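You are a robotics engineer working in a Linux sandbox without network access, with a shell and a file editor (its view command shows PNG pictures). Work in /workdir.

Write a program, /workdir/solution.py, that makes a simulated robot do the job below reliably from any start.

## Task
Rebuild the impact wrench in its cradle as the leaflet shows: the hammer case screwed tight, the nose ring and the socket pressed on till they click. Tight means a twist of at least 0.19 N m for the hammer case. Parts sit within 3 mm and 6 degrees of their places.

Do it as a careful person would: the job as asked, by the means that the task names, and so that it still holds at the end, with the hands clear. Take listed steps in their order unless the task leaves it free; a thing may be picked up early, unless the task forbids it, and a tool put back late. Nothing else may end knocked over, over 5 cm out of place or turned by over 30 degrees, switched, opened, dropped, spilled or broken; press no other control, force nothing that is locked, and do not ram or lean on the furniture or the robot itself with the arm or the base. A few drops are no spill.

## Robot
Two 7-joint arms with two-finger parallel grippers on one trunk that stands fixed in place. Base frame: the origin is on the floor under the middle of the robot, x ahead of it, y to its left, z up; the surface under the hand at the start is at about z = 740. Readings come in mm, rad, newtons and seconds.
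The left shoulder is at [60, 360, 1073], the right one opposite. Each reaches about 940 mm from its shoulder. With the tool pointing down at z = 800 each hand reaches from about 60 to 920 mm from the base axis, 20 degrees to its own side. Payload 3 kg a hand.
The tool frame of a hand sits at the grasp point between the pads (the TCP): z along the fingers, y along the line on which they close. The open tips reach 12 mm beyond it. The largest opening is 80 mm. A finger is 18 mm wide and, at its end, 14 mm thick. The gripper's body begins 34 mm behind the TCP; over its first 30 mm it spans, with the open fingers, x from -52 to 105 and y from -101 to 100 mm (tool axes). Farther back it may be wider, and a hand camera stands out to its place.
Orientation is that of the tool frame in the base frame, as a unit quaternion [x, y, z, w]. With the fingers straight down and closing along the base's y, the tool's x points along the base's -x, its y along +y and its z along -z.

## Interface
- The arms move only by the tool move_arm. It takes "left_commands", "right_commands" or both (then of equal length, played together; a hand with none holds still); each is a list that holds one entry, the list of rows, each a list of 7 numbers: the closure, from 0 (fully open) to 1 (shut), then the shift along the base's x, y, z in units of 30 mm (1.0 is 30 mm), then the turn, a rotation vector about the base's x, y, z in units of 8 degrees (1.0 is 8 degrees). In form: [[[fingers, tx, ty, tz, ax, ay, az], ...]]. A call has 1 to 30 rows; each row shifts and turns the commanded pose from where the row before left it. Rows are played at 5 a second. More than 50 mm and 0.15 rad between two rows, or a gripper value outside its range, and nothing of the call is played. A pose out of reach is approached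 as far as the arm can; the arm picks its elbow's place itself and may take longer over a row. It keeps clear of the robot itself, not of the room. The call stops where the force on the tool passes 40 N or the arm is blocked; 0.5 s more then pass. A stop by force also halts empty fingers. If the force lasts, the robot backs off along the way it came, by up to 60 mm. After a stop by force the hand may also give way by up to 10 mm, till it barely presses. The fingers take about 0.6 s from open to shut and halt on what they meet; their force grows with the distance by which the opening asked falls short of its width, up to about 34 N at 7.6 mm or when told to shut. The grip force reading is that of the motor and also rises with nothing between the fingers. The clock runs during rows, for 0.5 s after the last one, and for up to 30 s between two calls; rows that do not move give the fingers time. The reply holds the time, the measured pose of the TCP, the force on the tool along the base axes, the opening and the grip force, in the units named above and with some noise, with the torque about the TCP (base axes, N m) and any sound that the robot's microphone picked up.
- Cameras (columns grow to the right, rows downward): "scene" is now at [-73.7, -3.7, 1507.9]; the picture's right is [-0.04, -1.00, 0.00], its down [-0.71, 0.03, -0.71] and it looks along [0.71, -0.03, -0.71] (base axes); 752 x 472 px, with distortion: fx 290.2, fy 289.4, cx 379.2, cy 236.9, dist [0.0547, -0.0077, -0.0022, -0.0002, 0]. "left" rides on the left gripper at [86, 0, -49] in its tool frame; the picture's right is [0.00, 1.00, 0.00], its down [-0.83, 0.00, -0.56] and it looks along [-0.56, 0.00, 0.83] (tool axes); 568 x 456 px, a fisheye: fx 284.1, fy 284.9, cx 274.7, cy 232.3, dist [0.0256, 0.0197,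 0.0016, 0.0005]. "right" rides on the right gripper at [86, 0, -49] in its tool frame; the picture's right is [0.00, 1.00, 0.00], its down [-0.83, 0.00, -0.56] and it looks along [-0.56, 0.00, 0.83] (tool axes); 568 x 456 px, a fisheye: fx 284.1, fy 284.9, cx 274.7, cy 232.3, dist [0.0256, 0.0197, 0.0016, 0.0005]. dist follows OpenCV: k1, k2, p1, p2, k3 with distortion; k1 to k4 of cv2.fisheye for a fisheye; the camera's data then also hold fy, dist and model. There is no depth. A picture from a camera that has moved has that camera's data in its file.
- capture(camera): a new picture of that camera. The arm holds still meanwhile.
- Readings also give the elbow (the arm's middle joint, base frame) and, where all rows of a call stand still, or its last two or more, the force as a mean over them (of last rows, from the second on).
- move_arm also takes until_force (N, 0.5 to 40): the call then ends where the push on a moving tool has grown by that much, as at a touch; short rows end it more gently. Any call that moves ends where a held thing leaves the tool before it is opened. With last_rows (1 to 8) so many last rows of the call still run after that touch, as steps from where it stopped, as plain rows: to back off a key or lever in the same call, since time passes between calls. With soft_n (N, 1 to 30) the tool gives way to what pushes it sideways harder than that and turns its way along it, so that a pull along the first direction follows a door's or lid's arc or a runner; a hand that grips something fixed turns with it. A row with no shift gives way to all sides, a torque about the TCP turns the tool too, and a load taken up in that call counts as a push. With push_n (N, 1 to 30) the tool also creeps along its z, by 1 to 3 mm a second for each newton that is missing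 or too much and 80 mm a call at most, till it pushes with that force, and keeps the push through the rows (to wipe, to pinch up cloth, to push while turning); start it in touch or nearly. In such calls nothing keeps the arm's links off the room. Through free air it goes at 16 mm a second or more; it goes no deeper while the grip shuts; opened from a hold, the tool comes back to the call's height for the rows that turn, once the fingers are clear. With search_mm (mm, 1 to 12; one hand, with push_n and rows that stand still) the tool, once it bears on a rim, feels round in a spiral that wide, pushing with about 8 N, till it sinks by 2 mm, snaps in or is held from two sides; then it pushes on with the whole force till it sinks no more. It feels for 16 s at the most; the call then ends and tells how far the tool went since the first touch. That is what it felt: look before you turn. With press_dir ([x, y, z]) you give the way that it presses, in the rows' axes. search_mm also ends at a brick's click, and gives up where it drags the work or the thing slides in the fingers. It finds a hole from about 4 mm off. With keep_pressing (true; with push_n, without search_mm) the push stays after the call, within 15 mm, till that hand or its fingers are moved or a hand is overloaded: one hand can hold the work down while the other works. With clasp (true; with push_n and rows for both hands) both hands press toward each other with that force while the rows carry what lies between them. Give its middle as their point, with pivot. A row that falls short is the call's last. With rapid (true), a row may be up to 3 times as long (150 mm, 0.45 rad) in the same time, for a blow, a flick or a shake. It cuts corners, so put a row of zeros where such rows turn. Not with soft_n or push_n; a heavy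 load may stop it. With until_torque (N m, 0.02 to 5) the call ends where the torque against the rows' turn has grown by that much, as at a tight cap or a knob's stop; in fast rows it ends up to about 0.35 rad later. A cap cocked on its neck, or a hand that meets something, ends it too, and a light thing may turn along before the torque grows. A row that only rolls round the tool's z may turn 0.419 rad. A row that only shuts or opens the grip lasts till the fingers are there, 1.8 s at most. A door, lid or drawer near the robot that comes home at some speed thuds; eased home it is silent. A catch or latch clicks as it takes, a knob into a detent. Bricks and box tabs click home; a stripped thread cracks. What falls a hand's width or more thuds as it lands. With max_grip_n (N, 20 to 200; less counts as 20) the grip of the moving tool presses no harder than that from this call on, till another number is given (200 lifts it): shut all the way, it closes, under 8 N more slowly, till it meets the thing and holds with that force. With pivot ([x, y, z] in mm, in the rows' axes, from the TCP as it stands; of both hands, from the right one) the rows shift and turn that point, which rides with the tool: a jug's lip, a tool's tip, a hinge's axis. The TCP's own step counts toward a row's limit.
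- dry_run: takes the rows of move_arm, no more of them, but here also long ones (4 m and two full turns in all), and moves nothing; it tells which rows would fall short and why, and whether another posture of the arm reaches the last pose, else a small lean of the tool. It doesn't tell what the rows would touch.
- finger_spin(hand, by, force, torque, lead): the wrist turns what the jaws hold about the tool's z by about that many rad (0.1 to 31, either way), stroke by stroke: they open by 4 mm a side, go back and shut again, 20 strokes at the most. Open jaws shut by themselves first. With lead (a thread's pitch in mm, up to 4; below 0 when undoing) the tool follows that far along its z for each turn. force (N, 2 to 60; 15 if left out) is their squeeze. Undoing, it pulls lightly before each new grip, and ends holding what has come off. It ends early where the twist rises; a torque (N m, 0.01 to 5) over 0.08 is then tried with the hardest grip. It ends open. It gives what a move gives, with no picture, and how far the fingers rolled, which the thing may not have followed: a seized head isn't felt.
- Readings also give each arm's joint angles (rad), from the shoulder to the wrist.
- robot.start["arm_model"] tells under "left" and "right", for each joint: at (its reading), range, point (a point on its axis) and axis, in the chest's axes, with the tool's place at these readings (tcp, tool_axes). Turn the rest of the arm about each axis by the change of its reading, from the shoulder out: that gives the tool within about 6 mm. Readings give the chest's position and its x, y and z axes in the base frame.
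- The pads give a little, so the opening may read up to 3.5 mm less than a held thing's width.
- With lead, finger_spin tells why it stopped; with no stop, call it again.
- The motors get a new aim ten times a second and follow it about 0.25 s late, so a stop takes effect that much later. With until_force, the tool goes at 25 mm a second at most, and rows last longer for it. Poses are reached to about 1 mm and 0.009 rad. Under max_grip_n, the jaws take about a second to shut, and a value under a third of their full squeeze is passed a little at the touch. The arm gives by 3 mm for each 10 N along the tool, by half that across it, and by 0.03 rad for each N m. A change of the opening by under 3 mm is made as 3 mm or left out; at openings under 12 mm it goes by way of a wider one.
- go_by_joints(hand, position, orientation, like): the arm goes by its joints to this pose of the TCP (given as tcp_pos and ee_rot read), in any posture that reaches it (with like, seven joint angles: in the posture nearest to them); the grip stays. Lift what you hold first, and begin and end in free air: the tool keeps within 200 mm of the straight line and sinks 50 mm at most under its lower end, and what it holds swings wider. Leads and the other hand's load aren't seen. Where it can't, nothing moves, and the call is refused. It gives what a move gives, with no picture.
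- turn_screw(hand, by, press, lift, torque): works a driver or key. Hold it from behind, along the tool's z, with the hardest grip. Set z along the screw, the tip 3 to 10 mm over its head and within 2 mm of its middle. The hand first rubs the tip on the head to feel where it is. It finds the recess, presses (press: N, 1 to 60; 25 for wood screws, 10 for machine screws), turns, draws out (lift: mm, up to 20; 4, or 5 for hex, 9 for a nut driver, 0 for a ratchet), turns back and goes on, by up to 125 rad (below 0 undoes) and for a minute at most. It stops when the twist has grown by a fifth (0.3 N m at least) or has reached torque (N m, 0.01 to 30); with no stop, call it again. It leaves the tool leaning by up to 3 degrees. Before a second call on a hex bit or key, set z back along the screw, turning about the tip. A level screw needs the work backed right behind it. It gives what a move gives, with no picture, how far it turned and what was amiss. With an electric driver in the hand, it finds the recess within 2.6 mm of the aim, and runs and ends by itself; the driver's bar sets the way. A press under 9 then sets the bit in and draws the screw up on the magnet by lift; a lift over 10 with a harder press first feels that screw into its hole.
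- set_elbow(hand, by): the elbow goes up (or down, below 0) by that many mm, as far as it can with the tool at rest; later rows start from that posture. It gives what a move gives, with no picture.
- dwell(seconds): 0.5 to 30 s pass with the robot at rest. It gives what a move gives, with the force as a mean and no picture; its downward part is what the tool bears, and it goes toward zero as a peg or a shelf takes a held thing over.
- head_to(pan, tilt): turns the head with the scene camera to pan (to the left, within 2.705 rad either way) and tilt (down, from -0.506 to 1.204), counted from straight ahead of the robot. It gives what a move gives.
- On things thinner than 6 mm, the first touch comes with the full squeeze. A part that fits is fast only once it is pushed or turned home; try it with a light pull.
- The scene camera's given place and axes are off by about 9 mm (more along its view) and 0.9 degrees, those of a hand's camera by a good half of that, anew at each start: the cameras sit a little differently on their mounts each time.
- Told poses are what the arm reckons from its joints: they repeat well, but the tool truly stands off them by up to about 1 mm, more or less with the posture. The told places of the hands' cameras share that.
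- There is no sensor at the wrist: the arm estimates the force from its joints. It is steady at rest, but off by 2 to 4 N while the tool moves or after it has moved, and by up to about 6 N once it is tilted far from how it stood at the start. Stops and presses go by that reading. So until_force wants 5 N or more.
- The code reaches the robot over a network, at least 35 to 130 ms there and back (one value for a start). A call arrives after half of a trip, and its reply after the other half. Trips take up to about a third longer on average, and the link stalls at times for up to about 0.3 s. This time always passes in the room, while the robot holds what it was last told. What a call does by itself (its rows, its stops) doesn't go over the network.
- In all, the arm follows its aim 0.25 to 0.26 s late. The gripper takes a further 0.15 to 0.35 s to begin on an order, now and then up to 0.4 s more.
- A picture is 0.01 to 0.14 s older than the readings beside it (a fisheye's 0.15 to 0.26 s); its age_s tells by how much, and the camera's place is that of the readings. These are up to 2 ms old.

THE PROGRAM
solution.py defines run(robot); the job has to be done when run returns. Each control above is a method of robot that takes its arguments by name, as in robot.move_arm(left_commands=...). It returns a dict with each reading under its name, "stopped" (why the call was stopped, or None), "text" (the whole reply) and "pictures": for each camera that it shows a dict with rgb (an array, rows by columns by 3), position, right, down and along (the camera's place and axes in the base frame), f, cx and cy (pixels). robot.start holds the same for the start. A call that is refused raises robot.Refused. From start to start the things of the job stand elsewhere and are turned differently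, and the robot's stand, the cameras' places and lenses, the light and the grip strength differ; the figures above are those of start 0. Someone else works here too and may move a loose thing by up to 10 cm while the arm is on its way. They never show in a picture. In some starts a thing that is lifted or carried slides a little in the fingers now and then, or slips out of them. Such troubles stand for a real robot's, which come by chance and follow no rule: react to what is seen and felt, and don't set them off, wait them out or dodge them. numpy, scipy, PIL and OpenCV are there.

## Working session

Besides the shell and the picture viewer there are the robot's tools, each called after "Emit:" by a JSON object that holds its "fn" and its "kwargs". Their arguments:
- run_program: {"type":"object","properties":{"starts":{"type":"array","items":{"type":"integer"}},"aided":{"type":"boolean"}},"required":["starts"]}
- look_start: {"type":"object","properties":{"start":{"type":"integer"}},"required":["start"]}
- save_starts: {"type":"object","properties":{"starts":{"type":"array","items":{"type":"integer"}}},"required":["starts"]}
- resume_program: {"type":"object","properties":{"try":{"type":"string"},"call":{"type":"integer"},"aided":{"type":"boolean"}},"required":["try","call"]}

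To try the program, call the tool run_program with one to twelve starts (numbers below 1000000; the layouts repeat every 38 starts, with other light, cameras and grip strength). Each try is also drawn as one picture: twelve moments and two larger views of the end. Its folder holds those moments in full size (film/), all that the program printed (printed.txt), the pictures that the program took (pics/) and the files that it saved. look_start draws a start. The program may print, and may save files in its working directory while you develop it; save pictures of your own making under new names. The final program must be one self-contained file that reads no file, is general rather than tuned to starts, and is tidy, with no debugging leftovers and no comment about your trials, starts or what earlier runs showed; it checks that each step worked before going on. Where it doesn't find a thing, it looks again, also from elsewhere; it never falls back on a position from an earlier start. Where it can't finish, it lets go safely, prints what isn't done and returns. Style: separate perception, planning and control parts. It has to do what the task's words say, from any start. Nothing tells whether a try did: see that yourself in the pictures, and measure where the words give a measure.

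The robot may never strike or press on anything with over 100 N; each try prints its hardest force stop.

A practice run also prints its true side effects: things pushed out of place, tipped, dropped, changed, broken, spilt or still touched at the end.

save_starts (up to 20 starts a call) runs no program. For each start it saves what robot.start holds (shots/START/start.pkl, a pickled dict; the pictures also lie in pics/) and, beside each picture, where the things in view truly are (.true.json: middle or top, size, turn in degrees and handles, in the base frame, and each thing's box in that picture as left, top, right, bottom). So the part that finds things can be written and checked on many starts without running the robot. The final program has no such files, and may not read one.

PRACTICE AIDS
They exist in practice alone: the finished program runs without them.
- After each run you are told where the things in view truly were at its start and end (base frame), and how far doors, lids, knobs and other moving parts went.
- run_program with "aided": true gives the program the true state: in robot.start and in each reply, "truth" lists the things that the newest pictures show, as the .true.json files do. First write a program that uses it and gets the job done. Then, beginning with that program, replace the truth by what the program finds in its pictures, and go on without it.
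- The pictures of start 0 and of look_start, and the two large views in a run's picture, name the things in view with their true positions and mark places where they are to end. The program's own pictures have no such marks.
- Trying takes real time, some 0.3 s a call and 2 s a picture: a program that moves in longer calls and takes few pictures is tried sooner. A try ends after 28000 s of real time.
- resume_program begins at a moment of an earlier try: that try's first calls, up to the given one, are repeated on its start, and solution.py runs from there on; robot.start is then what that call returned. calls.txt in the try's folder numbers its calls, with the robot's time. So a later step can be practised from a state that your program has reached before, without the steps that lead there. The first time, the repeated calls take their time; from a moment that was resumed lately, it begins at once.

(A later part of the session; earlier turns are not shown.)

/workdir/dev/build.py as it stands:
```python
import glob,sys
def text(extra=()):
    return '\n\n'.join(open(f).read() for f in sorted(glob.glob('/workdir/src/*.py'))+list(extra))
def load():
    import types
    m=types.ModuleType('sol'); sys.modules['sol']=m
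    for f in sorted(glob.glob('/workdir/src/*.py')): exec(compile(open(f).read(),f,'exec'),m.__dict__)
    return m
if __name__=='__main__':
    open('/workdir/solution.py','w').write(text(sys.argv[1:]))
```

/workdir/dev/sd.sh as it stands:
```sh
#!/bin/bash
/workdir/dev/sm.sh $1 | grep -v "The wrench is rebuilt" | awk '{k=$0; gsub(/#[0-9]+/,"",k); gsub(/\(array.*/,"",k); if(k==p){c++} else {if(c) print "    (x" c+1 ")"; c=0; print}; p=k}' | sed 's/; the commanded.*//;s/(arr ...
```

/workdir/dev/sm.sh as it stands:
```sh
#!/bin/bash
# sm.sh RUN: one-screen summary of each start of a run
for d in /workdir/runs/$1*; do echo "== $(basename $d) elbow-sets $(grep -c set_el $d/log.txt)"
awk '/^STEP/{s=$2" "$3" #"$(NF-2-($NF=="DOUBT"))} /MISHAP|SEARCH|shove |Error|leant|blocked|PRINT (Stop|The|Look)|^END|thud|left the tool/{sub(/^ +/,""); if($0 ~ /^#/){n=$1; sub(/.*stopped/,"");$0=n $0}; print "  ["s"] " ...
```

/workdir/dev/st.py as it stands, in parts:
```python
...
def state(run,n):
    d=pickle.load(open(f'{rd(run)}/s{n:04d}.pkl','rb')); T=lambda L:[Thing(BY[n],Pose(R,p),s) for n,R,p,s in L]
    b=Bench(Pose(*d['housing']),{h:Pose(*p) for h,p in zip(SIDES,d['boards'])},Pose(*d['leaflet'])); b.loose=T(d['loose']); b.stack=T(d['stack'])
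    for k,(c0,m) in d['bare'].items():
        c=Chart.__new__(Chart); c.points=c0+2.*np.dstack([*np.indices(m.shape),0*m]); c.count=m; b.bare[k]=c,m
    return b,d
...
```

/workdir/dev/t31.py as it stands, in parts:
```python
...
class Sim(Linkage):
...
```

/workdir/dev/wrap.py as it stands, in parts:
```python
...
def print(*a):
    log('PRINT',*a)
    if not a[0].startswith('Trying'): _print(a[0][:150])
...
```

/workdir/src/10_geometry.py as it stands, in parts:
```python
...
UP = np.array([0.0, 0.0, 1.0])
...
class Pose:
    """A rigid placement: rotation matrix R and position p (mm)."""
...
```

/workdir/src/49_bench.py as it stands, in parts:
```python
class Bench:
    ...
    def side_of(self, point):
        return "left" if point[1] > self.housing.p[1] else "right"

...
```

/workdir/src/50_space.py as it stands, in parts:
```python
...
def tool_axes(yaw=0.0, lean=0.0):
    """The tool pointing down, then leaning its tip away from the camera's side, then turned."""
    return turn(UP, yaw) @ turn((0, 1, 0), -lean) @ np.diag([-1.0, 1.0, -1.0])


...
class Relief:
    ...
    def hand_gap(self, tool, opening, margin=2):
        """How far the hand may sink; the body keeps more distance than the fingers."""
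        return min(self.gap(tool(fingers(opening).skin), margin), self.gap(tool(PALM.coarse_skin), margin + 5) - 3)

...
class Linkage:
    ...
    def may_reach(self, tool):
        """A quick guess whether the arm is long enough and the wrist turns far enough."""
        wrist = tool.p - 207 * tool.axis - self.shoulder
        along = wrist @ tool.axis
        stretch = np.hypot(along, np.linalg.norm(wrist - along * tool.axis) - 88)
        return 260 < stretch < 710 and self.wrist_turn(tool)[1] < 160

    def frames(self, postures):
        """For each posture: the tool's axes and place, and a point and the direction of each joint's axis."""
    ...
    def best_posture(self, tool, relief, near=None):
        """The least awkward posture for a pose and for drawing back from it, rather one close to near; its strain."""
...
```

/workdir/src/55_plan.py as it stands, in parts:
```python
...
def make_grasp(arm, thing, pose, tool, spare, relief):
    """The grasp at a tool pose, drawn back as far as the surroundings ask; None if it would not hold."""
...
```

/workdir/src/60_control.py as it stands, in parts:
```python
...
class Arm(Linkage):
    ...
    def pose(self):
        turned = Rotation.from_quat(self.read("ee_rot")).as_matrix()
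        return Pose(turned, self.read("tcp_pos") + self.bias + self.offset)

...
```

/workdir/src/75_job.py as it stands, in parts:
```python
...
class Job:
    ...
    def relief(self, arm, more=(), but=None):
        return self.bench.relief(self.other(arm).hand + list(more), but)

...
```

Emit:
{"fn": "run_program", "kwargs": {"starts": [47,48,49,50,51,52,53,54,55,56,57,58]}}

```text
start 47: the program ran to its end; ended at 1044 s after 402 calls; force stops 0; side effects: none; picture: runs/039_start47/film.png
truly, at the start (base frame, mm): copper wound stator middle [593.0, 254.0, 765.0], turned -72.0 degrees; magnet rotor middle [602.0, 171.0, 781.0], turned 102.0 degrees; bearing plate middle [748.0, 94.0, 755.0], turned -126.0 degrees; planet carrier middle [680.0, 285.0, 754.0], turned 47.0 degrees; brass planet gear middle [775.0, 235.0, 758.0], turned -90.0 degrees; brass planet gear middle [785.0, 195.0, 758.0], turned -90.0 degrees; brass planet gear middle [775.0, 157.0, 758.0], turned -90.0 degrees; ring gear middle [835.0, 100.0, 753.0], turned -45.0 degrees; cam shaft middle [646.0, 80.0, 774.0], turned -15.0 degrees; brass spring seat middle [630.0, -300.0, 761.0], turned -90.0 degrees; blue spring middle [768.0, -348.0, 760.0], turned 166.0 degrees; impact hammer middle [578.0, -439.0, 764.0], turned -94.0 degrees; winged anvil middle [694.0, -260.0, 771.0], turned -13.0 degrees; white thrust washer middle [697.0, -362.0, 758.0], turned -90.0 degrees; hammer case middle [749.0, -235.0, 774.0], turned 142.0 degrees; rubber nose ring middle [775.0, -410.0, 754.0], turned -90.0 degrees
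truly, at the end (base frame, mm): hammer case middle [666.0, -100.0, 852.0], turned -170.0 degrees; rubber nose ring middle [666.0, -100.0, 894.0], turned -80.0 degrees; black nut socket middle [667.0, -100.0, 920.0], turned -91.0 degrees; hammer parts board middle [700.0, -365.0, 751.0], turned -90.0 degrees; motor parts board middle [700.0, 165.0, 751.0], turned -90.0 degrees; stripped wrench body middle [734.0, -100.0, 805.0], turned -90.0 degrees; service cradle middle [740.0, -100.0, 767.0], turned -90.0 degrees; wrench leaflet middle [1020.0, -108.0, 873.0], turned -93.0 degrees
The wrench is rebuilt.

start 48: the program ran to its end; ended at 1107 s after 442 calls; force stops 0; side effects: none; picture: runs/039_start48/film.png
truly, at the start (base frame, mm): copper wound stator middle [669.0, 358.0, 765.0], turned -41.0 degrees; magnet rotor middle [593.0, 277.0, 781.0], turned 35.0 degrees; bearing plate middle [699.0, 167.0, 755.0], turned 47.0 degrees; planet carrier middle [624.0, 186.0, 758.0], turned -6.0 degrees; brass planet gear middle [775.0, 335.0, 758.0], turned -90.0 degrees; brass planet gear middle [785.0, 295.0, 758.0], turned -90.0 degrees; brass planet gear middle [775.0, 257.0, 758.0], turned -90.0 degrees; ring gear middle [832.0, 359.0, 752.0], turned 80.0 degrees; cam shaft middle [555.0, 355.0, 769.0], turned -130.0 degrees; brass spring seat middle [630.0, -200.0, 761.0], turned -90.0 degrees; blue spring middle [671.0, -147.0, 755.0], turned 78.0 degrees; impact hammer middle [636.0, -343.0, 764.0], turned 11.0 degrees; winged anvil middle [727.0, -201.0, 770.0], turned -5.0 degrees; white thrust washer middle [697.0, -262.0, 758.0], turned -90.0 degrees; hammer case middle [814.0, -186.0, 778.0], turned -99.0 degrees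; rubber nose ring middle [775.0, -310.0, 754.0], turned -90.0 degrees
truly, at the end (base frame, mm): hammer case middle [666.0, 0.0, 852.0], turned -112.0 degrees; rubber nose ring middle [666.0, 0.0, 894.0], turned -89.0 degrees; black nut socket middle [666.0, 0.0, 920.0], turned 88.0 degrees; motor parts board middle [700.0, 265.0, 751.0], turned -90.0 degrees; hammer parts board middle [700.0, -265.0, 751.0], turned -90.0 degrees; stripped wrench body middle [734.0, 0.0, 805.0], turned -90.0 degrees; service cradle middle [740.0, 0.0, 767.0], turned -90.0 degrees; wrench leaflet middle [1020.0, 117.0, 873.0], turned -85.0 degrees
The wrench is rebuilt.

start 49: the program ran to its end; ended at 1077 s after 415 calls; force stops 0; side effects: none; picture: runs/039_start49/film.png
truly, at the start (base frame, mm): copper wound stator middle [846.0, 337.0, 760.0], turned -100.0 degrees; magnet rotor middle [646.0, 169.0, 781.0], turned -1.0 degrees; bearing plate middle [601.0, 338.0, 755.0], turned -60.0 degrees; planet carrier middle [565.0, 178.0, 755.0], turned -111.0 degrees; brass planet gear middle [775.0, 335.0, 758.0], turned -90.0 degrees; brass planet gear middle [785.0, 295.0, 758.0], turned -90.0 degrees; brass planet gear middle [775.0, 257.0, 758.0], turned -90.0 degrees; ring gear middle [762.0, 150.0, 753.0], turned 78.0 degrees; cam shaft middle [709.0, 391.0, 769.0], turned -15.0 degrees; brass spring seat middle [658.0, -189.0, 761.0], turned -99.0 degrees; blue spring middle [834.0, -384.0, 756.0], turned 45.0 degrees; impact hammer middle [585.0, -362.0, 760.0], turned 132.0 degrees; winged anvil middle [610.0, -147.0, 770.0], turned -20.0 degrees; white thrust washer middle [715.0, -261.0, 758.0], turned -99.0 degrees; hammer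 case middle [827.0, -180.0, 778.0], turned -108.0 degrees; rubber nose ring middle [555.0, -294.0, 745.0], turned -89.0 degrees
truly, at the end (base frame, mm): hammer case middle [666.0, 0.0, 852.0], turned -173.0 degrees; rubber nose ring middle [666.0, 0.0, 894.0], turned -27.0 degrees; black nut socket middle [665.0, 0.0, 920.0], turned -89.0 degrees; motor parts board middle [700.0, 265.0, 751.0], turned -90.0 degrees; hammer parts board middle [717.0, -264.0, 751.0], turned -99.0 degrees; stripped wrench body middle [734.0, 0.0, 805.0], turned -90.0 degrees; service cradle middle [740.0, 0.0, 767.0], turned -90.0 degrees; wrench leaflet middle [1039.0, 30.0, 873.0], turned -90.0 degrees
The wrench is rebuilt.

start 50: the program ran to its end; ended at 965 s after 379 calls; force stops 0; side effects: none; picture: runs/039_start50/film.png
truly, at the start (base frame, mm): copper wound stator middle [797.0, 327.0, 756.0], turned 111.0 degrees; magnet rotor middle [590.0, 224.0, 781.0], turned -112.0 degrees; bearing plate middle [701.0, 60.0, 755.0], turned -137.0 degrees; planet carrier middle [598.0, 60.0, 758.0], turned 133.0 degrees; brass planet gear middle [788.0, 223.0, 758.0], turned -92.0 degrees; brass planet gear middle [796.0, 183.0, 758.0], turned -92.0 degrees; brass planet gear middle [785.0, 145.0, 758.0], turned -92.0 degrees; ring gear middle [841.0, 74.0, 753.0], turned -117.0 degrees; cam shaft middle [676.0, 113.0, 774.0], turned 16.0 degrees; brass spring seat middle [630.0, -300.0, 761.0], turned -90.0 degrees; blue spring middle [729.0, -314.0, 760.0], turned -84.0 degrees; impact hammer middle [525.0, -435.0, 755.0], turned -172.0 degrees; winged anvil middle [556.0, -243.0, 761.0], turned 83.0 degrees; white thrust washer middle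 [697.0, -362.0, 758.0], turned -90.0 degrees; hammer case middle [893.0, -232.0, 769.0], turned 57.0 degrees; rubber nose ring middle [775.0, -410.0, 754.0], turned -90.0 degrees
truly, at the end (base frame, mm): bearing plate middle [665.0, -99.0, 811.0], turned -106.0 degrees; planet carrier middle [665.0, -99.0, 826.0], turned -90.0 degrees; brass planet gear middle [659.0, -109.0, 826.0], turned -142.0 degrees; brass planet gear middle [659.0, -89.0, 826.0], turned -87.0 degrees; brass planet gear middle [677.0, -98.0, 826.0], turned -32.0 degrees; ring gear middle [899.0, 98.0, 747.0], turned -124.0 degrees; cam shaft middle [676.0, 113.0, 774.0], turned 17.0 degrees; brass spring seat middle [630.0, -300.0, 761.0], turned -90.0 degrees; blue spring middle [729.0, -314.0, 760.0], turned -84.0 degrees; impact hammer middle [525.0, -435.0, 755.0], turned -172.0 degrees; winged anvil middle [556.0, -243.0, 761.0], turned 83.0 degrees; white thrust washer middle [697.0, -362.0, 758.0], turned -90.0 degrees; hammer case middle [893.0, -232.0, 769.0], turned 57.0 degrees; rubber nose ring middle [775.0, -410.0, 754.0], turned -90.0 degrees; black nut socket middle [675.0, -456.0, 763.0], turned 43.0 degrees; motor parts board middle [710.0, 155.0, 751.0], turned -92.0 degrees
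Stopping: the ring gear could not be built in. Not built in: ring gear, cam shaft, spring seat, spring, hammer, anvil, thrust washer, hammer case, nos

start 51: the program ran to its end; ended at 1285 s after 510 calls; force stops 0; side effects: none; picture: runs/039_start51/film.png
truly, at the start (base frame, mm): copper wound stator middle [831.0, 272.0, 761.0], turned -34.0 degrees; magnet rotor middle [838.0, 141.0, 772.0], turned -158.0 degrees; bearing plate middle [624.0, 66.0, 755.0], turned 25.0 degrees; planet carrier middle [695.0, 256.0, 758.0], turned 6.0 degrees; brass planet gear middle [775.0, 235.0, 758.0], turned -90.0 degrees; brass planet gear middle [785.0, 195.0, 758.0], turned -90.0 degrees; brass planet gear middle [775.0, 157.0, 758.0], turned -90.0 degrees; ring gear middle [728.0, 43.0, 752.0], turned 119.0 degrees; cam shaft middle [706.0, 116.0, 774.0], turned 113.0 degrees; brass spring seat middle [630.0, -300.0, 761.0], turned -90.0 degrees; blue spring middle [844.0, -304.0, 751.0], turned -102.0 degrees; impact hammer middle [567.0, -440.0, 762.0], turned -121.0 degrees; winged anvil middle [560.0, -353.0, 767.0], turned 70.0 degrees; white thrust washer middle [697.0, -362.0, 758.0], turned -90.0 degrees; hammer case middle [759.0, -292.0, 778.0], turned -176.0 degrees; rubber nose ring middle [799.0, -402.0, 754.0], turned 153.0 degrees
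truly, at the end (base frame, mm): hammer case middle [665.0, -100.0, 852.0], turned -125.0 degrees; rubber nose ring middle [665.0, -100.0, 894.0], turned 169.0 degrees; black nut socket middle [665.0, -100.0, 920.0], turned -92.0 degrees; motor parts board middle [700.0, 165.0, 751.0], turned -90.0 degrees; hammer parts board middle [701.0, -365.0, 751.0], turned -90.0 degrees; stripped wrench body middle [734.0, -100.0, 805.0], turned -90.0 degrees; service cradle middle [740.0, -100.0, 767.0], turned -90.0 degrees; wrench leaflet middle [1033.0, -194.0, 873.0], turned -90.0 degrees
The wrench is rebuilt.

start 52: the program ran to its end; ended at 1040 s after 404 calls; force stops 0; side effects: none; picture: runs/039_start52/film.png
truly, at the start (base frame, mm): copper wound stator middle [588.0, 173.0, 765.0], turned 11.0 degrees; magnet rotor middle [644.0, 409.0, 752.0], turned -178.0 degrees; bearing plate middle [766.0, 163.0, 755.0], turned 120.0 degrees; planet carrier middle [560.0, 325.0, 754.0], turned 167.0 degrees; brass planet gear middle [775.0, 335.0, 758.0], turned -90.0 degrees; brass planet gear middle [785.0, 295.0, 758.0], turned -90.0 degrees; brass planet gear middle [775.0, 257.0, 758.0], turned -90.0 degrees; ring gear middle [843.0, 191.0, 752.0], turned 167.0 degrees; cam shaft middle [738.0, 197.0, 774.0], turned 119.0 degrees; brass spring seat middle [630.0, -200.0, 761.0], turned -90.0 degrees; blue spring middle [579.0, -182.0, 760.0], turned -82.0 degrees; impact hammer middle [580.0, -421.0, 755.0], turned 103.0 degrees; winged anvil middle [843.0, -174.0, 761.0], turned -163.0 degrees; white thrust washer middle [697.0, -262.0, 758.0], turned -90.0 degrees; hammer case middle [768.0, -202.0, 778.0], turned -168.0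 degrees; rubber nose ring middle [806.0, -315.0, 754.0], turned -138.0 degrees
truly, at the end (base frame, mm): hammer case middle [666.0, 0.0, 852.0], turned -110.0 degrees; rubber nose ring middle [666.0, 0.0, 894.0], turned -124.0 degrees; black nut socket middle [666.0, 1.0, 921.0], turned -93.0 degrees; motor parts board middle [699.0, 265.0, 751.0], turned -90.0 degrees; hammer parts board middle [700.0, -265.0, 751.0], turned -90.0 degrees; stripped wrench body middle [734.0, 1.0, 805.0], turned -90.0 degrees; service cradle middle [740.0, 0.0, 767.0], turned -90.0 degrees; wrench leaflet middle [1026.0, -113.0, 873.0], turned -86.0 degrees
The wrench is rebuilt.

start 53: the program ran to its end; ended at 1109 s after 440 calls; force stops 0; side effects: none; picture: runs/039_start53/film.png
truly, at the start (base frame, mm): copper wound stator middle [567.0, 376.0, 760.0], turned 141.0 degrees; magnet rotor middle [608.0, 178.0, 781.0], turned 12.0 degrees; bearing plate middle [571.0, 283.0, 751.0], turned 144.0 degrees; planet carrier middle [666.0, 300.0, 758.0], turned -92.0 degrees; brass planet gear middle [787.0, 328.0, 758.0], turned -93.0 degrees; brass planet gear middle [795.0, 288.0, 758.0], turned -93.0 degrees; brass planet gear middle [783.0, 251.0, 758.0], turned -93.0 degrees; ring gear middle [723.0, 161.0, 756.0], turned -99.0 degrees; cam shaft middle [694.0, 387.0, 765.0], turned -79.0 degrees; brass spring seat middle [621.0, -190.0, 761.0], turned -91.0 degrees; blue spring middle [775.0, -244.0, 760.0], turned -111.0 degrees; impact hammer middle [596.0, -372.0, 761.0], turned 77.0 degrees; winged anvil middle [716.0, -120.0, 749.0], turned -23.0 degrees; white thrust washer middle [687.0, -254.0, 758.0], turned -91.0 degrees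; hammer case middle [837.0, -177.0, 774.0], turned 0.0 degrees; rubber nose ring middle [590.0, -291.0, 754.0], turned -133.0 degrees
truly, at the end (base frame, mm): hammer case middle [666.0, 0.0, 852.0], turned -175.0 degrees; rubber nose ring middle [666.0, 0.0, 894.0], turned -133.0 degrees; black nut socket middle [666.0, 0.0, 920.0], turned -4.0 degrees; hammer parts board middle [690.0, -257.0, 751.0], turned -91.0 degrees; motor parts board middle [709.0, 262.0, 751.0], turned -93.0 degrees; stripped wrench body middle [734.0, 0.0, 805.0], turned -90.0 degrees; service cradle middle [740.0, 0.0, 767.0], turned -90.0 degrees; wrench leaflet middle [1020.0, -37.0, 873.0], turned -86.0 degrees
The wrench is rebuilt.

start 54: the program ran to its end; ended at 1007 s after 410 calls; force stops 0; side effects: none; picture: runs/039_start54/film.png
truly, at the start (base frame, mm): copper wound stator middle [556.0, 182.0, 761.0], turned 144.0 degrees; magnet rotor middle [838.0, 216.0, 772.0], turned 121.0 degrees; bearing plate middle [625.0, 90.0, 751.0], turned 175.0 degrees; planet carrier middle [692.0, 340.0, 749.0], turned -4.0 degrees; brass planet gear middle [775.0, 285.0, 758.0], turned -90.0 degrees; brass planet gear middle [785.0, 245.0, 758.0], turned -90.0 degrees; brass planet gear middle [775.0, 207.0, 758.0], turned -90.0 degrees; ring gear middle [706.0, 276.0, 756.0], turned 74.0 degrees; cam shaft middle [640.0, 157.0, 774.0], turned -107.0 degrees; brass spring seat middle [630.0, -250.0, 761.0], turned -90.0 degrees; blue spring middle [566.0, -241.0, 756.0], turned -33.0 degrees; impact hammer middle [599.0, -391.0, 764.0], turned -25.0 degrees; winged anvil middle [540.0, -320.0, 749.0], turned 111.0 degrees; white thrust washer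 middle [697.0, -312.0, 758.0], turned -90.0 degrees; hammer case middle [784.0, -221.0, 778.0], turned -153.0 degrees; rubber nose ring middle [757.0, -337.0, 754.0], turned -18.0 degrees
truly, at the end (base frame, mm): hammer case middle [666.0, -50.0, 852.0], turned -135.0 degrees; rubber nose ring middle [666.0, -50.0, 894.0], turned -18.0 degrees; black nut socket middle [666.0, -50.0, 920.0], turned -92.0 degrees; hammer parts board middle [700.0, -315.0, 751.0], turned -90.0 degrees; motor parts board middle [700.0, 215.0, 751.0], turned -90.0 degrees; stripped wrench body middle [734.0, -50.0, 805.0], turned -90.0 degrees; service cradle middle [740.0, -50.0, 767.0], turned -90.0 degrees; wrench leaflet middle [1034.0, -30.0, 873.0], turned -92.0 degrees
The wrench is rebuilt.

start 55: the program ran to its end; ended at 968 s after 386 calls; force stops 0; side effects: none; picture: runs/039_start55/film.png
truly, at the start (base frame, mm): copper wound stator middle [687.0, 227.0, 765.0], turned -57.0 degrees; magnet rotor middle [589.0, 313.0, 781.0], turned -106.0 degrees; bearing plate middle [728.0, 141.0, 752.0], turned -105.0 degrees; planet carrier middle [723.0, 370.0, 756.0], turned -179.0 degrees; brass planet gear middle [780.0, 337.0, 758.0], turned -80.0 degrees; brass planet gear middle [797.0, 299.0, 758.0], turned -80.0 degrees; brass planet gear middle [794.0, 260.0, 758.0], turned -80.0 degrees; ring gear middle [621.0, 174.0, 756.0], turned 2.0 degrees; cam shaft middle [687.0, 162.0, 774.0], turned -179.0 degrees; brass spring seat middle [630.0, -200.0, 761.0], turned -90.0 degrees; blue spring middle [741.0, -144.0, 755.0], turned -101.0 degrees; impact hammer middle [553.0, -349.0, 759.0], turned 97.0 degrees; winged anvil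 middle [748.0, -230.0, 770.0], turned 168.0 degrees; white thrust washer middle [697.0, -262.0, 758.0], turned -90.0 degrees; hammer case middle [913.0, -209.0, 769.0], turned -2.0 degrees; rubber nose ring middle [775.0, -310.0, 754.0], turned -90.0 degrees
truly, at the end (base frame, mm): hammer case middle [666.0, 1.0, 852.0], turned 40.0 degrees; rubber nose ring middle [666.0, 1.0, 894.0], turned -75.0 degrees; black nut socket middle [666.0, 1.0, 920.0], turned -95.0 degrees; hammer parts board middle [700.0, -265.0, 751.0], turned -90.0 degrees; motor parts board middle [718.0, 255.0, 751.0], turned -80.0 degrees; stripped wrench body middle [734.0, 1.0, 805.0], turned -90.0 degrees; service cradle middle [740.0, 0.0, 767.0], turned -90.0 degrees; wrench leaflet middle [1026.0, -13.0, 873.0], turned -88.0 degrees
The wrench is rebuilt.

start 56: the program ran to its end; ended at 980 s after 376 calls; force stops 0; side effects: none; picture: runs/039_start56/film.png
truly, at the start (base frame, mm): copper wound stator middle [660.0, 132.0, 765.0], turned -168.0 degrees; magnet rotor middle [761.0, 320.0, 752.0], turned 7.0 degrees; bearing plate middle [658.0, 56.0, 755.0], turned 62.0 degrees; planet carrier middle [562.0, 45.0, 754.0], turned 43.0 degrees; brass planet gear middle [756.0, 243.0, 758.0], turned -84.0 degrees; brass planet gear middle [770.0, 205.0, 758.0], turned -84.0 degrees; brass planet gear middle [764.0, 166.0, 758.0], turned -84.0 degrees; ring gear middle [831.0, 111.0, 753.0], turned 30.0 degrees; cam shaft middle [663.0, 291.0, 769.0], turned 14.0 degrees; brass spring seat middle [630.0, -300.0, 761.0], turned -90.0 degrees; blue spring middle [835.0, -369.0, 756.0], turned 71.0 degrees; impact hammer middle [553.0, -520.0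, 755.0], turned -53.0 degrees; winged anvil middle [579.0, -316.0, 770.0], turned 9.0 degrees; white thrust washer middle [697.0, -362.0, 758.0], turned -90.0 degrees; hammer case middle [794.0, -277.0, 778.0], turned -87.0 degrees; rubber nose ring middle [550.0, -390.0, 745.0], turned 103.0 degrees
truly, at the end (base frame, mm): hammer case middle [666.0, -100.0, 852.0], turned -114.0 degrees; rubber nose ring middle [666.0, -100.0, 894.0], turned 148.0 degrees; black nut socket middle [666.0, -100.0, 920.0], turned -90.0 degrees; motor parts board middle [688.0, 166.0, 751.0], turned -84.0 degrees; hammer parts board middle [700.0, -365.0, 751.0], turned -90.0 degrees; stripped wrench body middle [734.0, -99.0, 805.0], turned -90.0 degrees; service cradle middle [740.0, -100.0, 767.0], turned -90.0 degrees; wrench leaflet middle [1021.0, -153.0, 873.0], turned -85.0 degrees
The wrench is rebuilt.

start 57: the program ran to its end; ended at 1030 s after 412 calls; force stops 0; side effects: none; picture: runs/039_start57/film.png
truly, at the start (base frame, mm): copper wound stator middle [627.0, 299.0, 765.0], turned -87.0 degrees; magnet rotor middle [652.0, 186.0, 781.0], turned -124.0 degrees; bearing plate middle [704.0, 138.0, 754.0], turned 129.0 degrees; planet carrier middle [580.0, 154.0, 758.0], turned 96.0 degrees; brass planet gear middle [767.0, 321.0, 758.0], turned -87.0 degrees; brass planet gear middle [779.0, 281.0, 758.0], turned -87.0 degrees; brass planet gear middle [771.0, 243.0, 758.0], turned -87.0 degrees; ring gear middle [778.0, 186.0, 756.0], turned -87.0 degrees; cam shaft middle [695.0, 278.0, 778.0], turned 82.0 degrees; brass spring seat middle [630.0, -200.0, 761.0], turned -90.0 degrees; blue spring middle [593.0, -137.0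, 751.0], turned 124.0 degrees; impact hammer middle [604.0, -378.0, 762.0], turned 27.0 degrees; winged anvil middle [764.0, -237.0, 770.0], turned -5.0 degrees; white thrust washer middle [697.0, -262.0, 758.0], turned -90.0 degrees; hammer case middle [788.0, -109.0, 769.0], turned 89.0 degrees; rubber nose ring middle [775.0, -310.0, 754.0], turned -90.0 degrees
truly, at the end (base frame, mm): hammer case middle [666.0, 1.0, 852.0], turned -18.0 degrees; rubber nose ring middle [666.0, 1.0, 894.0], turned -75.0 degrees; black nut socket middle [666.0, 1.0, 920.0], turned -91.0 degrees; motor parts board middle [695.0, 247.0, 751.0], turned -87.0 degrees; hammer parts board middle [700.0, -265.0, 751.0], turned -90.0 degrees; stripped wrench body middle [734.0, 1.0, 805.0], turned -90.0 degrees; service cradle middle [740.0, 0.0, 767.0], turned -90.0 degrees; wrench leaflet middle [1032.0, 82.0, 873.0], turned -78.0 degrees
The wrench is rebuilt.

start 58: the program ran to its end; ended at 1260 s after 497 calls; force stops 0; side effects: none; picture: runs/039_start58/film.png
truly, at the start (base frame, mm): copper wound stator middle [566.0, 269.0, 762.0], turned -113.0 degrees; magnet rotor middle [765.0, 184.0, 781.0], turned 8.0 degrees; bearing plate middle [840.0, 180.0, 751.0], turned 124.0 degrees; planet carrier middle [618.0, 194.0, 758.0], turned -64.0 degrees; brass planet gear middle [775.0, 335.0, 758.0], turned -90.0 degrees; brass planet gear middle [785.0, 295.0, 758.0], turned -90.0 degrees; brass planet gear middle [775.0, 257.0, 758.0], turned -90.0 degrees; ring gear middle [572.0, 386.0, 751.0], turned -110.0 degrees; cam shaft middle [696.0, 382.0, 771.0], turned 93.0 degrees; brass spring seat middle [629.0, -186.0, 761.0], turned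 -91.0 degrees; blue spring middle [753.0, -170.0, 760.0], turned 141.0 degrees; impact hammer middle [641.0, -453.0, 755.0], turned -149.0 degrees; winged anvil middle [844.0, -321.0, 761.0], turned -115.0 degrees; white thrust washer middle [695.0, -249.0, 758.0], turned -91.0 degrees; hammer case middle [837.0, -220.0, 776.0], turned -23.0 degrees; rubber nose ring middle [772.0, -298.0, 754.0], turned -91.0 degrees
truly, at the end (base frame, mm): hammer case middle [665.0, 0.0, 852.0], turned 25.0 degrees; rubber nose ring middle [665.0, 0.0, 894.0], turned -98.0 degrees; black nut socket middle [666.0, 1.0, 920.0], turned -87.0 degrees; hammer parts board middle [698.0, -252.0, 751.0], turned -91.0 degrees; motor parts board middle [700.0, 265.0, 751.0], turned -90.0 degrees; stripped wrench body middle [734.0, 1.0, 805.0], turned -90.0 degrees; service cradle middle [740.0, 0.0, 767.0], turned -90.0 degrees; wrench leaflet middle [1024.0, -25.0, 873.0], turned -90.0 degrees
The wrench is rebuilt.
```

```bash
cd /workdir; dev/sd.sh 039; grep -a -n -A60 "^STEP 7" runs/039_start50/log.txt | cut -d- -f2- | cut -c1-170 | head -90
```

```text
== 039_start47 elbow-sets 0
  [16 socket #367] END call 402 t=1242s cpu=173
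== 039_start48 elbow-sets 0
  [1 rotor #49] #58 in row 10 (left hand): the held thing left the tool
  [1 rotor #49] MISHAP the fingers do not hold the rotor
  [1 rotor #59] SEARCH left ['rotor']
  [16 socket #398] END call 442 t=1262s cpu=172
== 039_start49 elbow-sets 0
  [8 cam #174] MISHAP the cam shaft has moved
  [8 cam #184] SEARCH left ['cam shaft']
  [16 socket #377] END call 415 t=1189s cpu=144
== 039_start50 elbow-sets 0
  [7 ring #158] MISHAP the ring gear has moved
  [7 ring #168] SEARCH left ['ring gear']
  [7 ring #192] shove None
  [7 ring #192] MISHAP the ring gear cannot be taken as it lies
  [7 ring #196] shove None
  [7 ring #196] MISHAP the ring gear cannot be taken as it lies
  [7 ring #200] SEARCH left []
  [7 ring #224] shove None
  [7 ring #224] MISHAP the ring gear cannot be taken as it lies
  [7 ring #228] shove None
  [7 ring #228] MISHAP the ring gear cannot be taken as it lies
  [7 ring #232] shove None
  [7 ring #232] MISHAP the ring gear cannot be taken as it lies
  [7 ring #236] shove None
  [7 ring #236] MISHAP the ring gear cannot be taken as it lies
  [7 ring #240] shove None
  [7 ring #240] MISHAP the ring gear cannot be taken as it lies
  [7 ring #244] SEARCH left []
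  [7 ring #270] shove None
  [7 ring #270] MISHAP the ring gear cannot be taken as it lies
  [7 ring #274] shove None
  [7 ring #274] MISHAP the ring gear cannot be taken as it lies
  [7 ring #278] shove None
  [7 ring #278] MISHAP the ring gear cannot be taken as it lies
  [7 ring #282] shove None
  [7 ring #282] MISHAP the ring gear cannot be taken as it lies
  [7 ring #286] shove None
  [7 ring #286] MISHAP the ring gear cannot be taken as it lies
  [7 ring #290] MISHAP there is no way
    (x2)
  [7 ring #290] MISHAP the left hand did not get to where it was sent
  [7 ring #290] MISHAP there is no way
    (x2)
  [7 ring #290] MISHAP the left hand did not get to where it was sent
  [7 ring #290] SEARCH left []
  [7 ring #314] shove None
  [7 ring #314] MISHAP the ring gear cannot be taken as it lies
  [7 ring #318] shove None
  [7 ring #318] MISHAP the ring gear cannot be taken as it lies
  [7 ring #322] shove None
  [7 ring #322] MISHAP the ring gear cannot be taken as it lies
  [7 ring #326] shove None
  [7 ring #326] MISHAP the ring gear cannot be taken as it lies
  [7 ring #330] shove None
  [7 ring #330] MISHAP the ring gear cannot be taken as it lies
  [7 ring #334] SEARCH left []
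  [7 ring #358] shove None
  [7 ring #358] MISHAP the ring gear cannot be taken as it lies
  [7 ring #362] shove None
  [7 ring #362] MISHAP the ring gear cannot be taken as it lies
  [7 ring #366] shove None
  [7 ring #366] MISHAP the ring gear cannot be taken as it lies
  [7 ring #370] shove None
  [7 ring #370] MISHAP the ring gear cannot be taken as it lies
  [7 ring #374] shove None
  [7 ring #374] MISHAP the ring gear cannot be taken as it lies
  [7 ring #374] PRINT Stopping: the ring gear could not be built in. Not built in: ring gear, cam shaft, spring seat, spring, 
  [7 ring #374] END call 379 t=1090s cpu=204
== 039_start51 elbow-sets 0
  [3 planet #84] shove 
  [16 socket #357] MISHAP the socket has moved
  [16 socket #375] SEARCH right ['socket']
  [16 socket #416] SEARCH right []
  [16 socket #442] MISHAP the socket cannot be set in as it is held
  [16 socket #476] END call 510 t=1320s cpu=173
== 039_start52 elbow-sets 0
  [12 anvil #250] shove 
    (x2)
  [16 socket #373] END call 404 t=1260s cpu=177
== 039_start53 elbow-sets 0
  [16 socket #360] #373 in row 23 (right hand): the held thing left the tool
  [16 socket #360] MISHAP the fingers do not hold the socket
  [16 socket #374] SEARCH right ['socket']
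  [16 socket #398] END call 440 t=1198s cpu=151
== 039_start54 elbow-sets 0
  [10 spring #207] MISHAP the spring has moved
  [10 spring #220] SEARCH right ['spring']
  [16 socket #376] END call 410 t=1171s cpu=142
== 039_start55 elbow-sets 0
  [16 socket #351] END call 386 t=1125s cpu=128
== 039_start56 elbow-sets 0
  [0 stator #30] #46 in row 3 (left hand): the held thing left the tool
  [16 socket #342] END call 376 t=1109s cpu=133
== 039_start57 elbow-sets 0
  [7 ring #158] MISHAP the ring gear has moved
  [7 ring #168] SEARCH left ['ring gear']
  [16 socket #377] END call 412 t=1192s cpu=144
== 039_start58 elbow-sets 0
  [8 cam #172] #181 in row 8 (left hand): the held thing left the tool
  [8 cam #172] MISHAP the fingers do not hold the cam shaft
  [8 cam #182] SEARCH left ['cam shaft']
  [8 cam #206] #215 in row 4 (left hand): the held thing left the tool
  [8 cam #206] MISHAP the fingers do not hold the cam shaft
  [8 cam #216] SEARCH left ['cam shaft']
  [14 hammer #352] SEARCH right ['hammer case']
  [14 hammer #376] #388 in row 4 (right hand): the held thing left the tool
  [14 hammer #376] MISHAP the fingers do not hold the hammer case
  [14 hammer #389] SEARCH right ['hammer case']
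  [16 socket #463] END call 497 t=1401s cpu=196
200:STEP 7 ring gear call 158 t=566s cpu=79
   #159 move_a l17  [821.8  80.4 829. ] F[ 0.1 -0.2 -1.3] w80.0 E300,1154 q-0.5,0.7  
   #161 move_a l22  [821.9  80.5 829.1] F[-0.9 -0.3 -1.3] w80.0 E260,1164 q-0.1,0.7  
  rec ring ge [838.84  73.48 747.12] t17.4@-2 y-0.0 s0.63
  plan cost 6.2 grasp [842.22  73.75 762.79] lean 22 yaw -16 home [665.18 -99.61 816.58] t0.0@0 y-14.8 fall 0.0
   #163 move_a l10  [826.4  82.8 808.8] F[ 1.5 -0.9 -0.1] w62.0 E263,1160 q0.0,0.5  
  reach_f ring ge [839.98  72.96 747.12] t17.4@-2 y-0.0 s0.13
  MISHAP the ring gear has moved
PRINT Trying again: the ring gear has moved.
209:STEP 7 ring gear call 164 t=577s cpu=81
   #165 move_a l13  [822.   80.9 828.5] F[-0.5 -1.3 -0.4] w80.0 E237,1163 q0.2,0.7  
   #167 move_a l23  [822.4  81.1 828.7] F[-0.9 -1.9 -0.3] w80.0 E280,1161 q-0.3,0.7  
  rec ring ge [845.7   74.65 767.46] t52.5@-6 y-2.4 s0.14
213:STEP 7 ring gear call 168 t=585s cpu=83
   #169 move_a l19  [575.9  35.6 920.6] F[-0.6 -0.7 -1.1] w80.0 E261,1338 q-0.0,0.8  
   #171 move_a l18  [576.2 300.1 920.9] F[-1.8 -1.  -1.1] w80.0 E340,1374 q0.0,0.7  
   #173 move_a l18  [560.3 315.2 920.9] F[ 0.1 -2.  -0.6] w80.0 E349,1380 q-0.0,0.7  
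   #175 move_a l14  [640.  143.5 920.6] F[-0.1 -0.5  0.2] w80.0 E296,1334 q-0.0,0.8  
   #177 move_a l15  [760.4 294.3 920.7] F[-1.6 -0.3 -1.5] w80.0 E336,1279 q0.0,1.0  
   #179 move_a l14  [821.3 112.4 937. ] F[-0.1 -0.7 -0.4] w80.0 E279,1193 q0.1,1.1  
   #181 move_a l16  [796.1 300.5 945. ] F[-1.4 -1.3 -0.3] w80.0 E301,1286 q0.2,0.7  
   #183 move_a l18  [837.1  35.7 952.8] F[-0.2 -1.  -0.8] w80.0 E211,1183 q0.1,0.9  
   #185 move_a l13  [745.2 115.5 920.9] F[-0.1 -1.1 -0.1] w80.0 E221,1251 q0.3,1.0  
   #187 move_a l13  [579.6 130.5 920.9] F[-1.3 -1.8 -1. ] w80.0 E254,1354 q0.2,0.8  
   #189 move_a l16  [601.  -40.8 920.4] F[ 0.3 -1.4 -0.7] w80.0 E196,1300 q0.2,0.9  
   #191 move_a l14  [688.7  -5.  921.1] F[-0.3 -0.1 -0.8] w80.0 E218,1258 q0.1,1.0  
  SEARCH left ['ring gear']
  board [710.22 154.33 739.84] t0.0@19 y-1.9 s0.69
  found ring gear [899.  97. 747.] t0 s0.68
229:STEP 7 ring gear call 192 t=625s cpu=89
   #193 move_a l18  [862.5 107.4 814.6] F[ 0.3 -0.7 -0.5] w80.0 E225,1135 q0.5,0.4  
   #195 move_a l23  [862.2 107.4 814.1] F[-2.2 -0.4 -0.4] w80.0 E276,1141 q-0.1,0.3  
  rec ring ge [899.36  97.14 740.21] t0.0@72 y-0.0 s0.72
  plan None
  plan None
  plan None
  plan None
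  plan None
  plan None
  plan None
  shove None
  MISHAP the ring gear cannot be taken as it lies
PRINT Trying again: the ring gear cannot be taken as it lies.
243:STEP 7 ring gear call 196 t=637s cpu=93
   #197 move_a l23  [862.7 109.4 814.1] F[-0.3 -1.1 -1.2] w80.0 E227,1136 q0.5,0.3  
   #199 move_a l22  [862.4 109.3 814. ] F[-0.3 -0.7 -0.2] w80.0 E277,1142 q-0.2,0.3  
  rec ring ge [899.    97.39 740.4 ] t0.0@22 y-0.0 s0.71
  plan None
  plan None
  plan None
  plan None
  plan None
  plan None
  plan None
  shove None
  MISHAP the ring gear cannot be taken as it lies
PRINT Trying again: the ring gear cannot be taken as it lies.
257:STEP 7 ring gear call 200 t=652s cpu=97
   #201 move_a l19  [576.7  35.1 920.9] F[-0.6 -1.3 -0.9] w80.0 E236,1337 q0.1,0.8  
   #203 move_a l18  [576.8 300.3 920.7] F[-0.9 -2.2 -0.9] w80.0 E327,1373 q0.1,0.7  
   #205 move_a l18  [560.  314.7 920.8] F[-0.1 -1.4 -1.4] w80.0 E342,1380 q0.0,0.7  
   #207 move_a l14  [639.6 144.3 920.9] F[-0.9 -0.7 -1.4] w80.0 E271,1333 q0.1,0.8  
   #209 move_a l15  [759.3 294.4 920.9] F[-0.5 -1.8 -0.5] w80.0 E305,1278 q0.2,1.0  
   #211 move_a l14  [820.8 112.9 936.5] F[-0.4  0.2 -1. ] w80.0 E260,1194 q0.3,1.1  
   #213 move_a l16  [795.4 299.7 944.6] F[-1.3 -2.1 -0.4] w80.0 E267,1277 q0.4,0.7  
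   #215 move_a l18  [836.6  34.5 953.2] F[-2.  -1.6 -0.7] w80.0 E195,1175 q0.3,0.9  
   #217 move_a l13  [744.7 115.7 921.2] F[ 0.2 -1.2 -0.6] w80.0 E197,1240 q0.5,1.1  
   #219 move_a l13  [578.8 130.8 920.7] F[-0.7 -1.  -0.9] w80.0 E217,1344 q0.4,0.8  
   #221 move_a l16  [601.  -40.2 921.1] F[-0.4 -0.3 -0.6] w80.0 E168,1291 q0.4,0.9  
   #223 move_a l15  [688.4  -5.4 920.7] F[-0.7 -0.3  0.2] w80.0 E194,1255 q0.2,1.0  
  SEARCH left []
  board [710.22 154.32 739.85] t0.0@-8 y-1.9 s0.68
272:STEP 7 ring gear call 224 t=695s cpu=104
   #225 move_a l18  [862.6 107.7 814.3] F[ 0.9 -1.4  0.8] w80.0 E208,1128 q0.7,0.4  
   #227 move_a l23  [862.1 107.4 814.6] F[-1.5 -0.8  0.4] w80.0 E251,1142 q0.2,0.3  
  rec ring ge [899.11  97.29 740.24] t0.0@36 y71.9 s0.70
  plan None
  plan None
  plan None
  plan None
  plan None
  plan None
  plan None
  shove None
  MISHAP the ring gear cannot be taken as it lies
PRINT Trying again: the ring gear cannot be taken as it lies.
286:STEP 7 ring gear call 228 t=706s cpu=107
   #229 move_a l23  [861.8 109.2 813.8] F[-0.2 -0.4  0.1] w80.0 E206,1127 q0.8,0.4  
   #231 move_a l23  [862.  109.6 814.1] F[ 0.7 -0.9  0. ] w80.0 E251,1142 q0.2,0.3  
  rec ring ge [898.96  97.23 740.41] t0.0@24 y-0.1 s0.70
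```

```bash
cd /workdir/dev && cat t54.py; cat env.py; python3 t54.py 039_start50 196
```

```text
from t31 import *
run,n=sys.argv[1],int(sys.argv[2])
b,d=state(run,n); part=b.next_part; th=next(t for t in b.loose if t.part is part); arm=Sim(b.side_of(th.middle))
if len(sys.argv)>3:
    r=rec(f'{rd(run)}/v{int(sys.argv[3]):04d}_rec.pkl'); th.pose=r['thing'].pose
print(th.middle,pp(th.pose))
rel=b.relief(but=th); t=time.time(); G=sorted(makeshift_grasps(arm,th,rel),key=lambda g:g.cost); print(len(G),time.time()-t)
for g in G[:12]: print(f'{g.cost:.1f} w{g.load.width} lean {lean_of(g.tool):.0f}',g.tool.p,g.tool.axis,f'yaw {arm.wrist_turn(g.tool)[0]:.0f}',arm.best_posture(g.tool,rel)[1])
p=relocation(arm,th,b.waiting_places(arm,th,b.relief()),b.homes(part),rel); print(p and (p.cost,p.grasp.load.width,pp(p.grasp.tool),pp(p.setting.home),pp(p.setting.tool)),time.time()-t)
t=time.time(); s=best_shove(arm,th,rel); print('shove',s and (s.cost,pp(s.tool),s.opening,s.shift),time.time()-t)
import sys; sys.path.insert(0,'/workdir/dev')
import build,pickle,json,time,glob,os
S=build.load(); globals().update({k:v for k,v in S.__dict__.items() if not k.startswith('__')})
np.set_printoptions(precision=2,suppress=True,linewidth=170)
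def mkview(d,mount=None): return View(d['pic'],d[d['cam']+'_gripper_width'],mount or NOMINAL_MOUNT)
def tile(v,c,s,pts=None,n=280,gamma=.65,color=(0,255,0),up=None):
    c=np.array(c,float); z=unit(c-v.eye); x=unit(np.cross(z,UP if up is None else up)); y=np.cross(z,x)
    a=np.linspace(-s,s,n); uv=v.project(c+a[None,:,None]*x+a[:,None,None]*y)
    im=(255*(sample(v.rgb,uv,cv2.INTER_CUBIC)[...,::-1]/255.)**gamma).astype(np.uint8).copy()
    if pts is not None and len(pts):
        d=pts-v.eye; d=d*(np.linalg.norm(c-v.eye)/(d@z))[:,None]; q=(np.c_[d@x,d@y]/s+1)/2*(n-1)
        for p in q: cv2.circle(im,(int(p[0]*8),int(p[1]*8)),6,color,-1,cv2.LINE_AA,3)
    return im
def sheet(tiles,cols,name='a'):
    tiles=list(tiles)
    while len(tiles)%cols: tiles.append(tiles[0]*0)
    cv2.imwrite(f'/workdir/pics/{name}.png',np.vstack([np.hstack(tiles[i:i+cols]) for i in range(0,len(tiles),cols)]))
def truth(s):
    seen={}
    for c in ['scene','left','right']:
        for t in json.load(open(f'/workdir/shots/{s%38}/pics/000_{c}.true.json'))['things']: seen[(t['name'],tuple(t['centre']))]=t
    return list(seen.values())
[899.36  97.14 747.21] [899.36  97.14 740.21] t0.0@72 y-0.0
3 0.3239176273345947
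9.8 w49 lean 40 [896.91  97.92 756.27] [ 0.61 -0.19 -0.77] yaw -198 inf
10.4 w49 lean 40 [894.46  98.7  759.33] [ 0.61 -0.19 -0.77] yaw -198 inf
10.6 w49 lean 45 [893.96  98.83 758.86] [ 0.67 -0.21 -0.71] yaw -198 inf
None 1.3414533138275146
shove None 0.5481400489807129
```

```bash
cd /workdir/dev && cat t31.py | head -30; cat > t61.py <<'E'
from t31 import *
run,n=sys.argv[1],int(sys.argv[2])
b,d=state(run,n); part=b.next_part; th=next(t for t in b.loose if t.part is part); arm=Sim(b.side_of(th.middle))
rel=b.relief(but=th); print(arm.shoulder,arm.limits)
for lean in (0,10,20,30,38,45,52,60):
  for yaw in (-30,-15,0):
    tool=Pose(tool_axes(yaw,lean),th.pose.p+16*UP)
    wrist = tool.p - 207 * tool.axis - arm.shoulder; along = wrist @ tool.axis
    st=np.hypot(along, np.linalg.norm(wrist - along * tool.axis) - 88)
    g=make_grasp(arm,th,th.pose,tool,13,rel)
    q,s=arm.best_posture(tool,rel); R,p,pts,ax=arm.frames(q[None])
    print(lean,yaw,f'stretch {st:.0f}',arm.may_reach(tool),g and round(g.cost,1),q,f'{s:.1f}','miss',np.linalg.norm(p[0]-tool.p).round(),'elbow',pts[3,0], 'gap',round(rel.hand_gap(tool,61),1))
E
python3 t61.py 039_start50 196
```

```text
from st import *
S0=pickle.load(open('/workdir/shots/0/start.pkl','rb'))
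class Sim(Linkage):
    def __init__(s,side):
        super().__init__(side,S0['arm_model'][side],S0['chest position']); s.q=np.array(S0[side+'_joint angles']); s.aim=s.rest_tool; s.sw=0; s.n=0; s.t=0
    posture=property(lambda s:s.q)
    def run(s,r,tag):
        if not r.stops: s.q=s.follow(s.q,r.path)[-1]
        else:
            if os.environ.get('V'): print('   swing',tag,s.q,'>',r.stops[-1][1],[round(p.p[2]) for p in r.path])
            s.q=s.follow(r.stops[-1][1],r.path[1:]*2)[-1]; s.sw+=1
        s.aim=r.path[-1]
    def go(s,final,rel,short=0.,load=None,tag=''):
        t=time.time(); s.clearance=18 if load else 12
        s.riders=np.vstack([PALM.coarse_skin,fingers(80 if not load else round(load.part.waist[0])).skin]+([load.pose(load.part.shape.coarse_skin)] if load else []))
        r=plan_route(s,final.shifted(short),final,rel); s.n+=1; s.t+=time.time()-t
        if r is None:
            hub=open_air(s,b.housing); h=plan_route(s,hub,hub,rel); print('   detour',tag,'' if h else 'FORCED'); s.run(h or straight_route(s,hub,rel),'hub'); r=plan_route(s,final.shifted(short),final,rel)
        if r is None: print('   NO ROUTE',tag,s.q,pp(s.aim),pp(final),s.best_posture(final,rel)); s.q=s.best_posture(final,rel)[0]; s.aim=final.shifted(short); return
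        s.run(r,tag)
    def carry(s,p,rel,relth,up,tag):
        tool=p.setting.tool
        s.go(p.grasp.tool,relth,-50*p.grasp.tool.axis,tag='grasp '+tag); s.q=s.follow(s.q,[p.grasp.tool]*2)[-1]; s.aim=p.grasp.tool
        s.go(tool,rel,up*UP,p.grasp.load,tag='set '+tag)
        s.aim=tool.shifted(-50*tool.axis); s.q=s.follow(s.q,[tool,s.aim,s.aim])[-1]
if __name__=='__main__':
  for run in sys.argv[1:]:
    f=sorted(glob.glob(rd(run if '_' in run else f'sim{run}_')+'/s0*.pkl'))[0]
    b,d=state(run if '_' in run else f'sim{run}_',int(f[-8:-4])); print(run); t00=time.time(); A={s:Sim(s) for s in SIDES}
    while len(b.stack)<17:
[  59.9  360.2 1073. ] [[-2.86  2.86]
 [-1.73  1.73]
 [-2.86  2.86]
 [ 0.1   3.04]
 [-2.86  2.86]
 [-0.58  3.12]
 [-3.65  2.08]]
0 -30 stretch 799 False 1.1 [ 0.3   1.26 -0.    0.83  0.    1.   -0.22] inf miss 83.0 elbow [ 371.08  262.66 1090.55] gap 4.2
0 -15 stretch 799 False 1.2 [ 0.3   1.26  0.    0.83 -0.    1.    0.04] inf miss 83.0 elbow [ 371.13  262.78 1090.21] gap 4.2
0 0 stretch 799 False 1.3 [ 0.3   1.27  0.    0.83 -0.    1.01  0.3 ] inf miss 83.0 elbow [ 371.24  262.97 1089.4 ] gap 4.2
10 -30 stretch 769 False 2.2 [ 0.28  1.29  0.03  0.84  0.01  0.82 -0.24] inf miss 57.0 elbow [ 372.74  266.93 1082.39] gap 2.8
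10 -15 stretch 768 False 2.3 [ 0.31  1.29 -0.01  0.82 -0.    0.83  0.05] inf miss 56.0 elbow [ 371.23  261.79 1079.79] gap 2.8
10 0 stretch 769 False 2.4 [ 0.33  1.41 -0.04  0.61 -0.01  0.95  0.33] inf miss 50.0 elbow [ 368.82  258.56 1043.17] gap 2.8
20 -30 stretch 743 False 3.3 [ 0.29  1.73  0.07  0.09  0.02  0.97 -0.27] inf miss 35.0 elbow [345.39 270.35 942.33] gap 1.5
20 -15 stretch 742 False 3.4 [ 0.31  1.72 -0.02  0.12  0.01  0.95  0.05] inf miss 33.0 elbow [347.   270.82 945.56] gap 1.5
20 0 stretch 745 False 3.5 [ 0.33  1.7  -0.1   0.14 -0.02  0.97  0.37] inf miss 34.0 elbow [349.   269.53 951.12] gap 1.9
30 -30 stretch 725 False None [ 0.26  1.51  0.1   0.57  0.08  0.55 -0.34] inf miss 6.0 elbow [ 367.61  270.14 1010.89] gap -19.7
30 -15 stretch 723 False None [ 0.32  1.52 -0.05  0.55  0.02  0.54  0.05] inf miss 4.0 elbow [ 364.3   262.61 1006.14] gap -19.7
30 0 stretch 726 False None [ 0.38  1.55 -0.19  0.5  -0.03  0.61  0.44] inf miss 7.0 elbow [360.82 257.15 998.94] gap -8.7
38 -30 stretch 715 False None [ 0.26  1.49  0.12  0.68  0.2   0.34 -0.46] inf miss 0.0 elbow [ 368.66  269.72 1017.04] gap -36.4
38 -15 stretch 714 False None [ 0.34  1.48 -0.08  0.71  0.06  0.29  0.05] inf miss 0.0 elbow [ 365.76  258.45 1020.52] gap -36.4
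38 0 stretch 716 False None [ 0.42  1.51 -0.27  0.65 -0.06  0.38  0.54] inf miss 0.0 elbow [ 361.21  250.25 1011.54] gap -25.4
45 -30 stretch 711 False None [ 0.22  1.48  0.21  0.76  0.28  0.16 -0.62] inf miss 0.0 elbow [ 370.02  271.67 1021.61] gap -50.5
45 -15 stretch 710 False None [ 0.36  1.48 -0.1   0.78  0.11  0.1   0.02] inf miss 0.0 elbow [ 364.57  255.02 1020.37] gap -50.5
45 0 stretch 712 False None [ 0.49  1.51 -0.41  0.76 -0.04  0.2   0.64] inf miss 0.0 elbow [ 358.45  239.76 1018.04] gap -39.5
52 -30 stretch 710 False None [ 0.17  1.52  0.38  0.76  0.35  0.02 -0.85] inf miss 0.0 elbow [ 369.13  274.6  1012.14] gap -58.1
52 -15 stretch 711 False None [ 0.38  1.53 -0.12  0.76  0.21 -0.05 -0.04] inf miss 0.0 elbow [ 360.39  252.39 1004.17] gap -58.1
52 0 stretch 710 False None [ 0.57  1.57 -0.6   0.79  0.07  0.06  0.73] inf miss 0.0 elbow [ 352.12  230.31 1006.68] gap -52.9
60 -30 stretch 713 False None [ 0.09  1.64  0.74  0.71  0.33 -0.1  -1.19] inf miss 0.0 elbow [365.41 278.26 991.77] gap -68.8
60 -15 stretch 717 False None [ 0.38  1.68 -0.14  0.56  0.33 -0.14 -0.14] inf miss 0.0 elbow [347.37 256.92 957.45] gap -68.8
60 0 stretch 711 False None [ 0.66  1.72 -0.92  0.74  0.38 -0.03  0.77] inf miss 0.0 elbow [341.4  226.12 975.83] gap -67.3
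```

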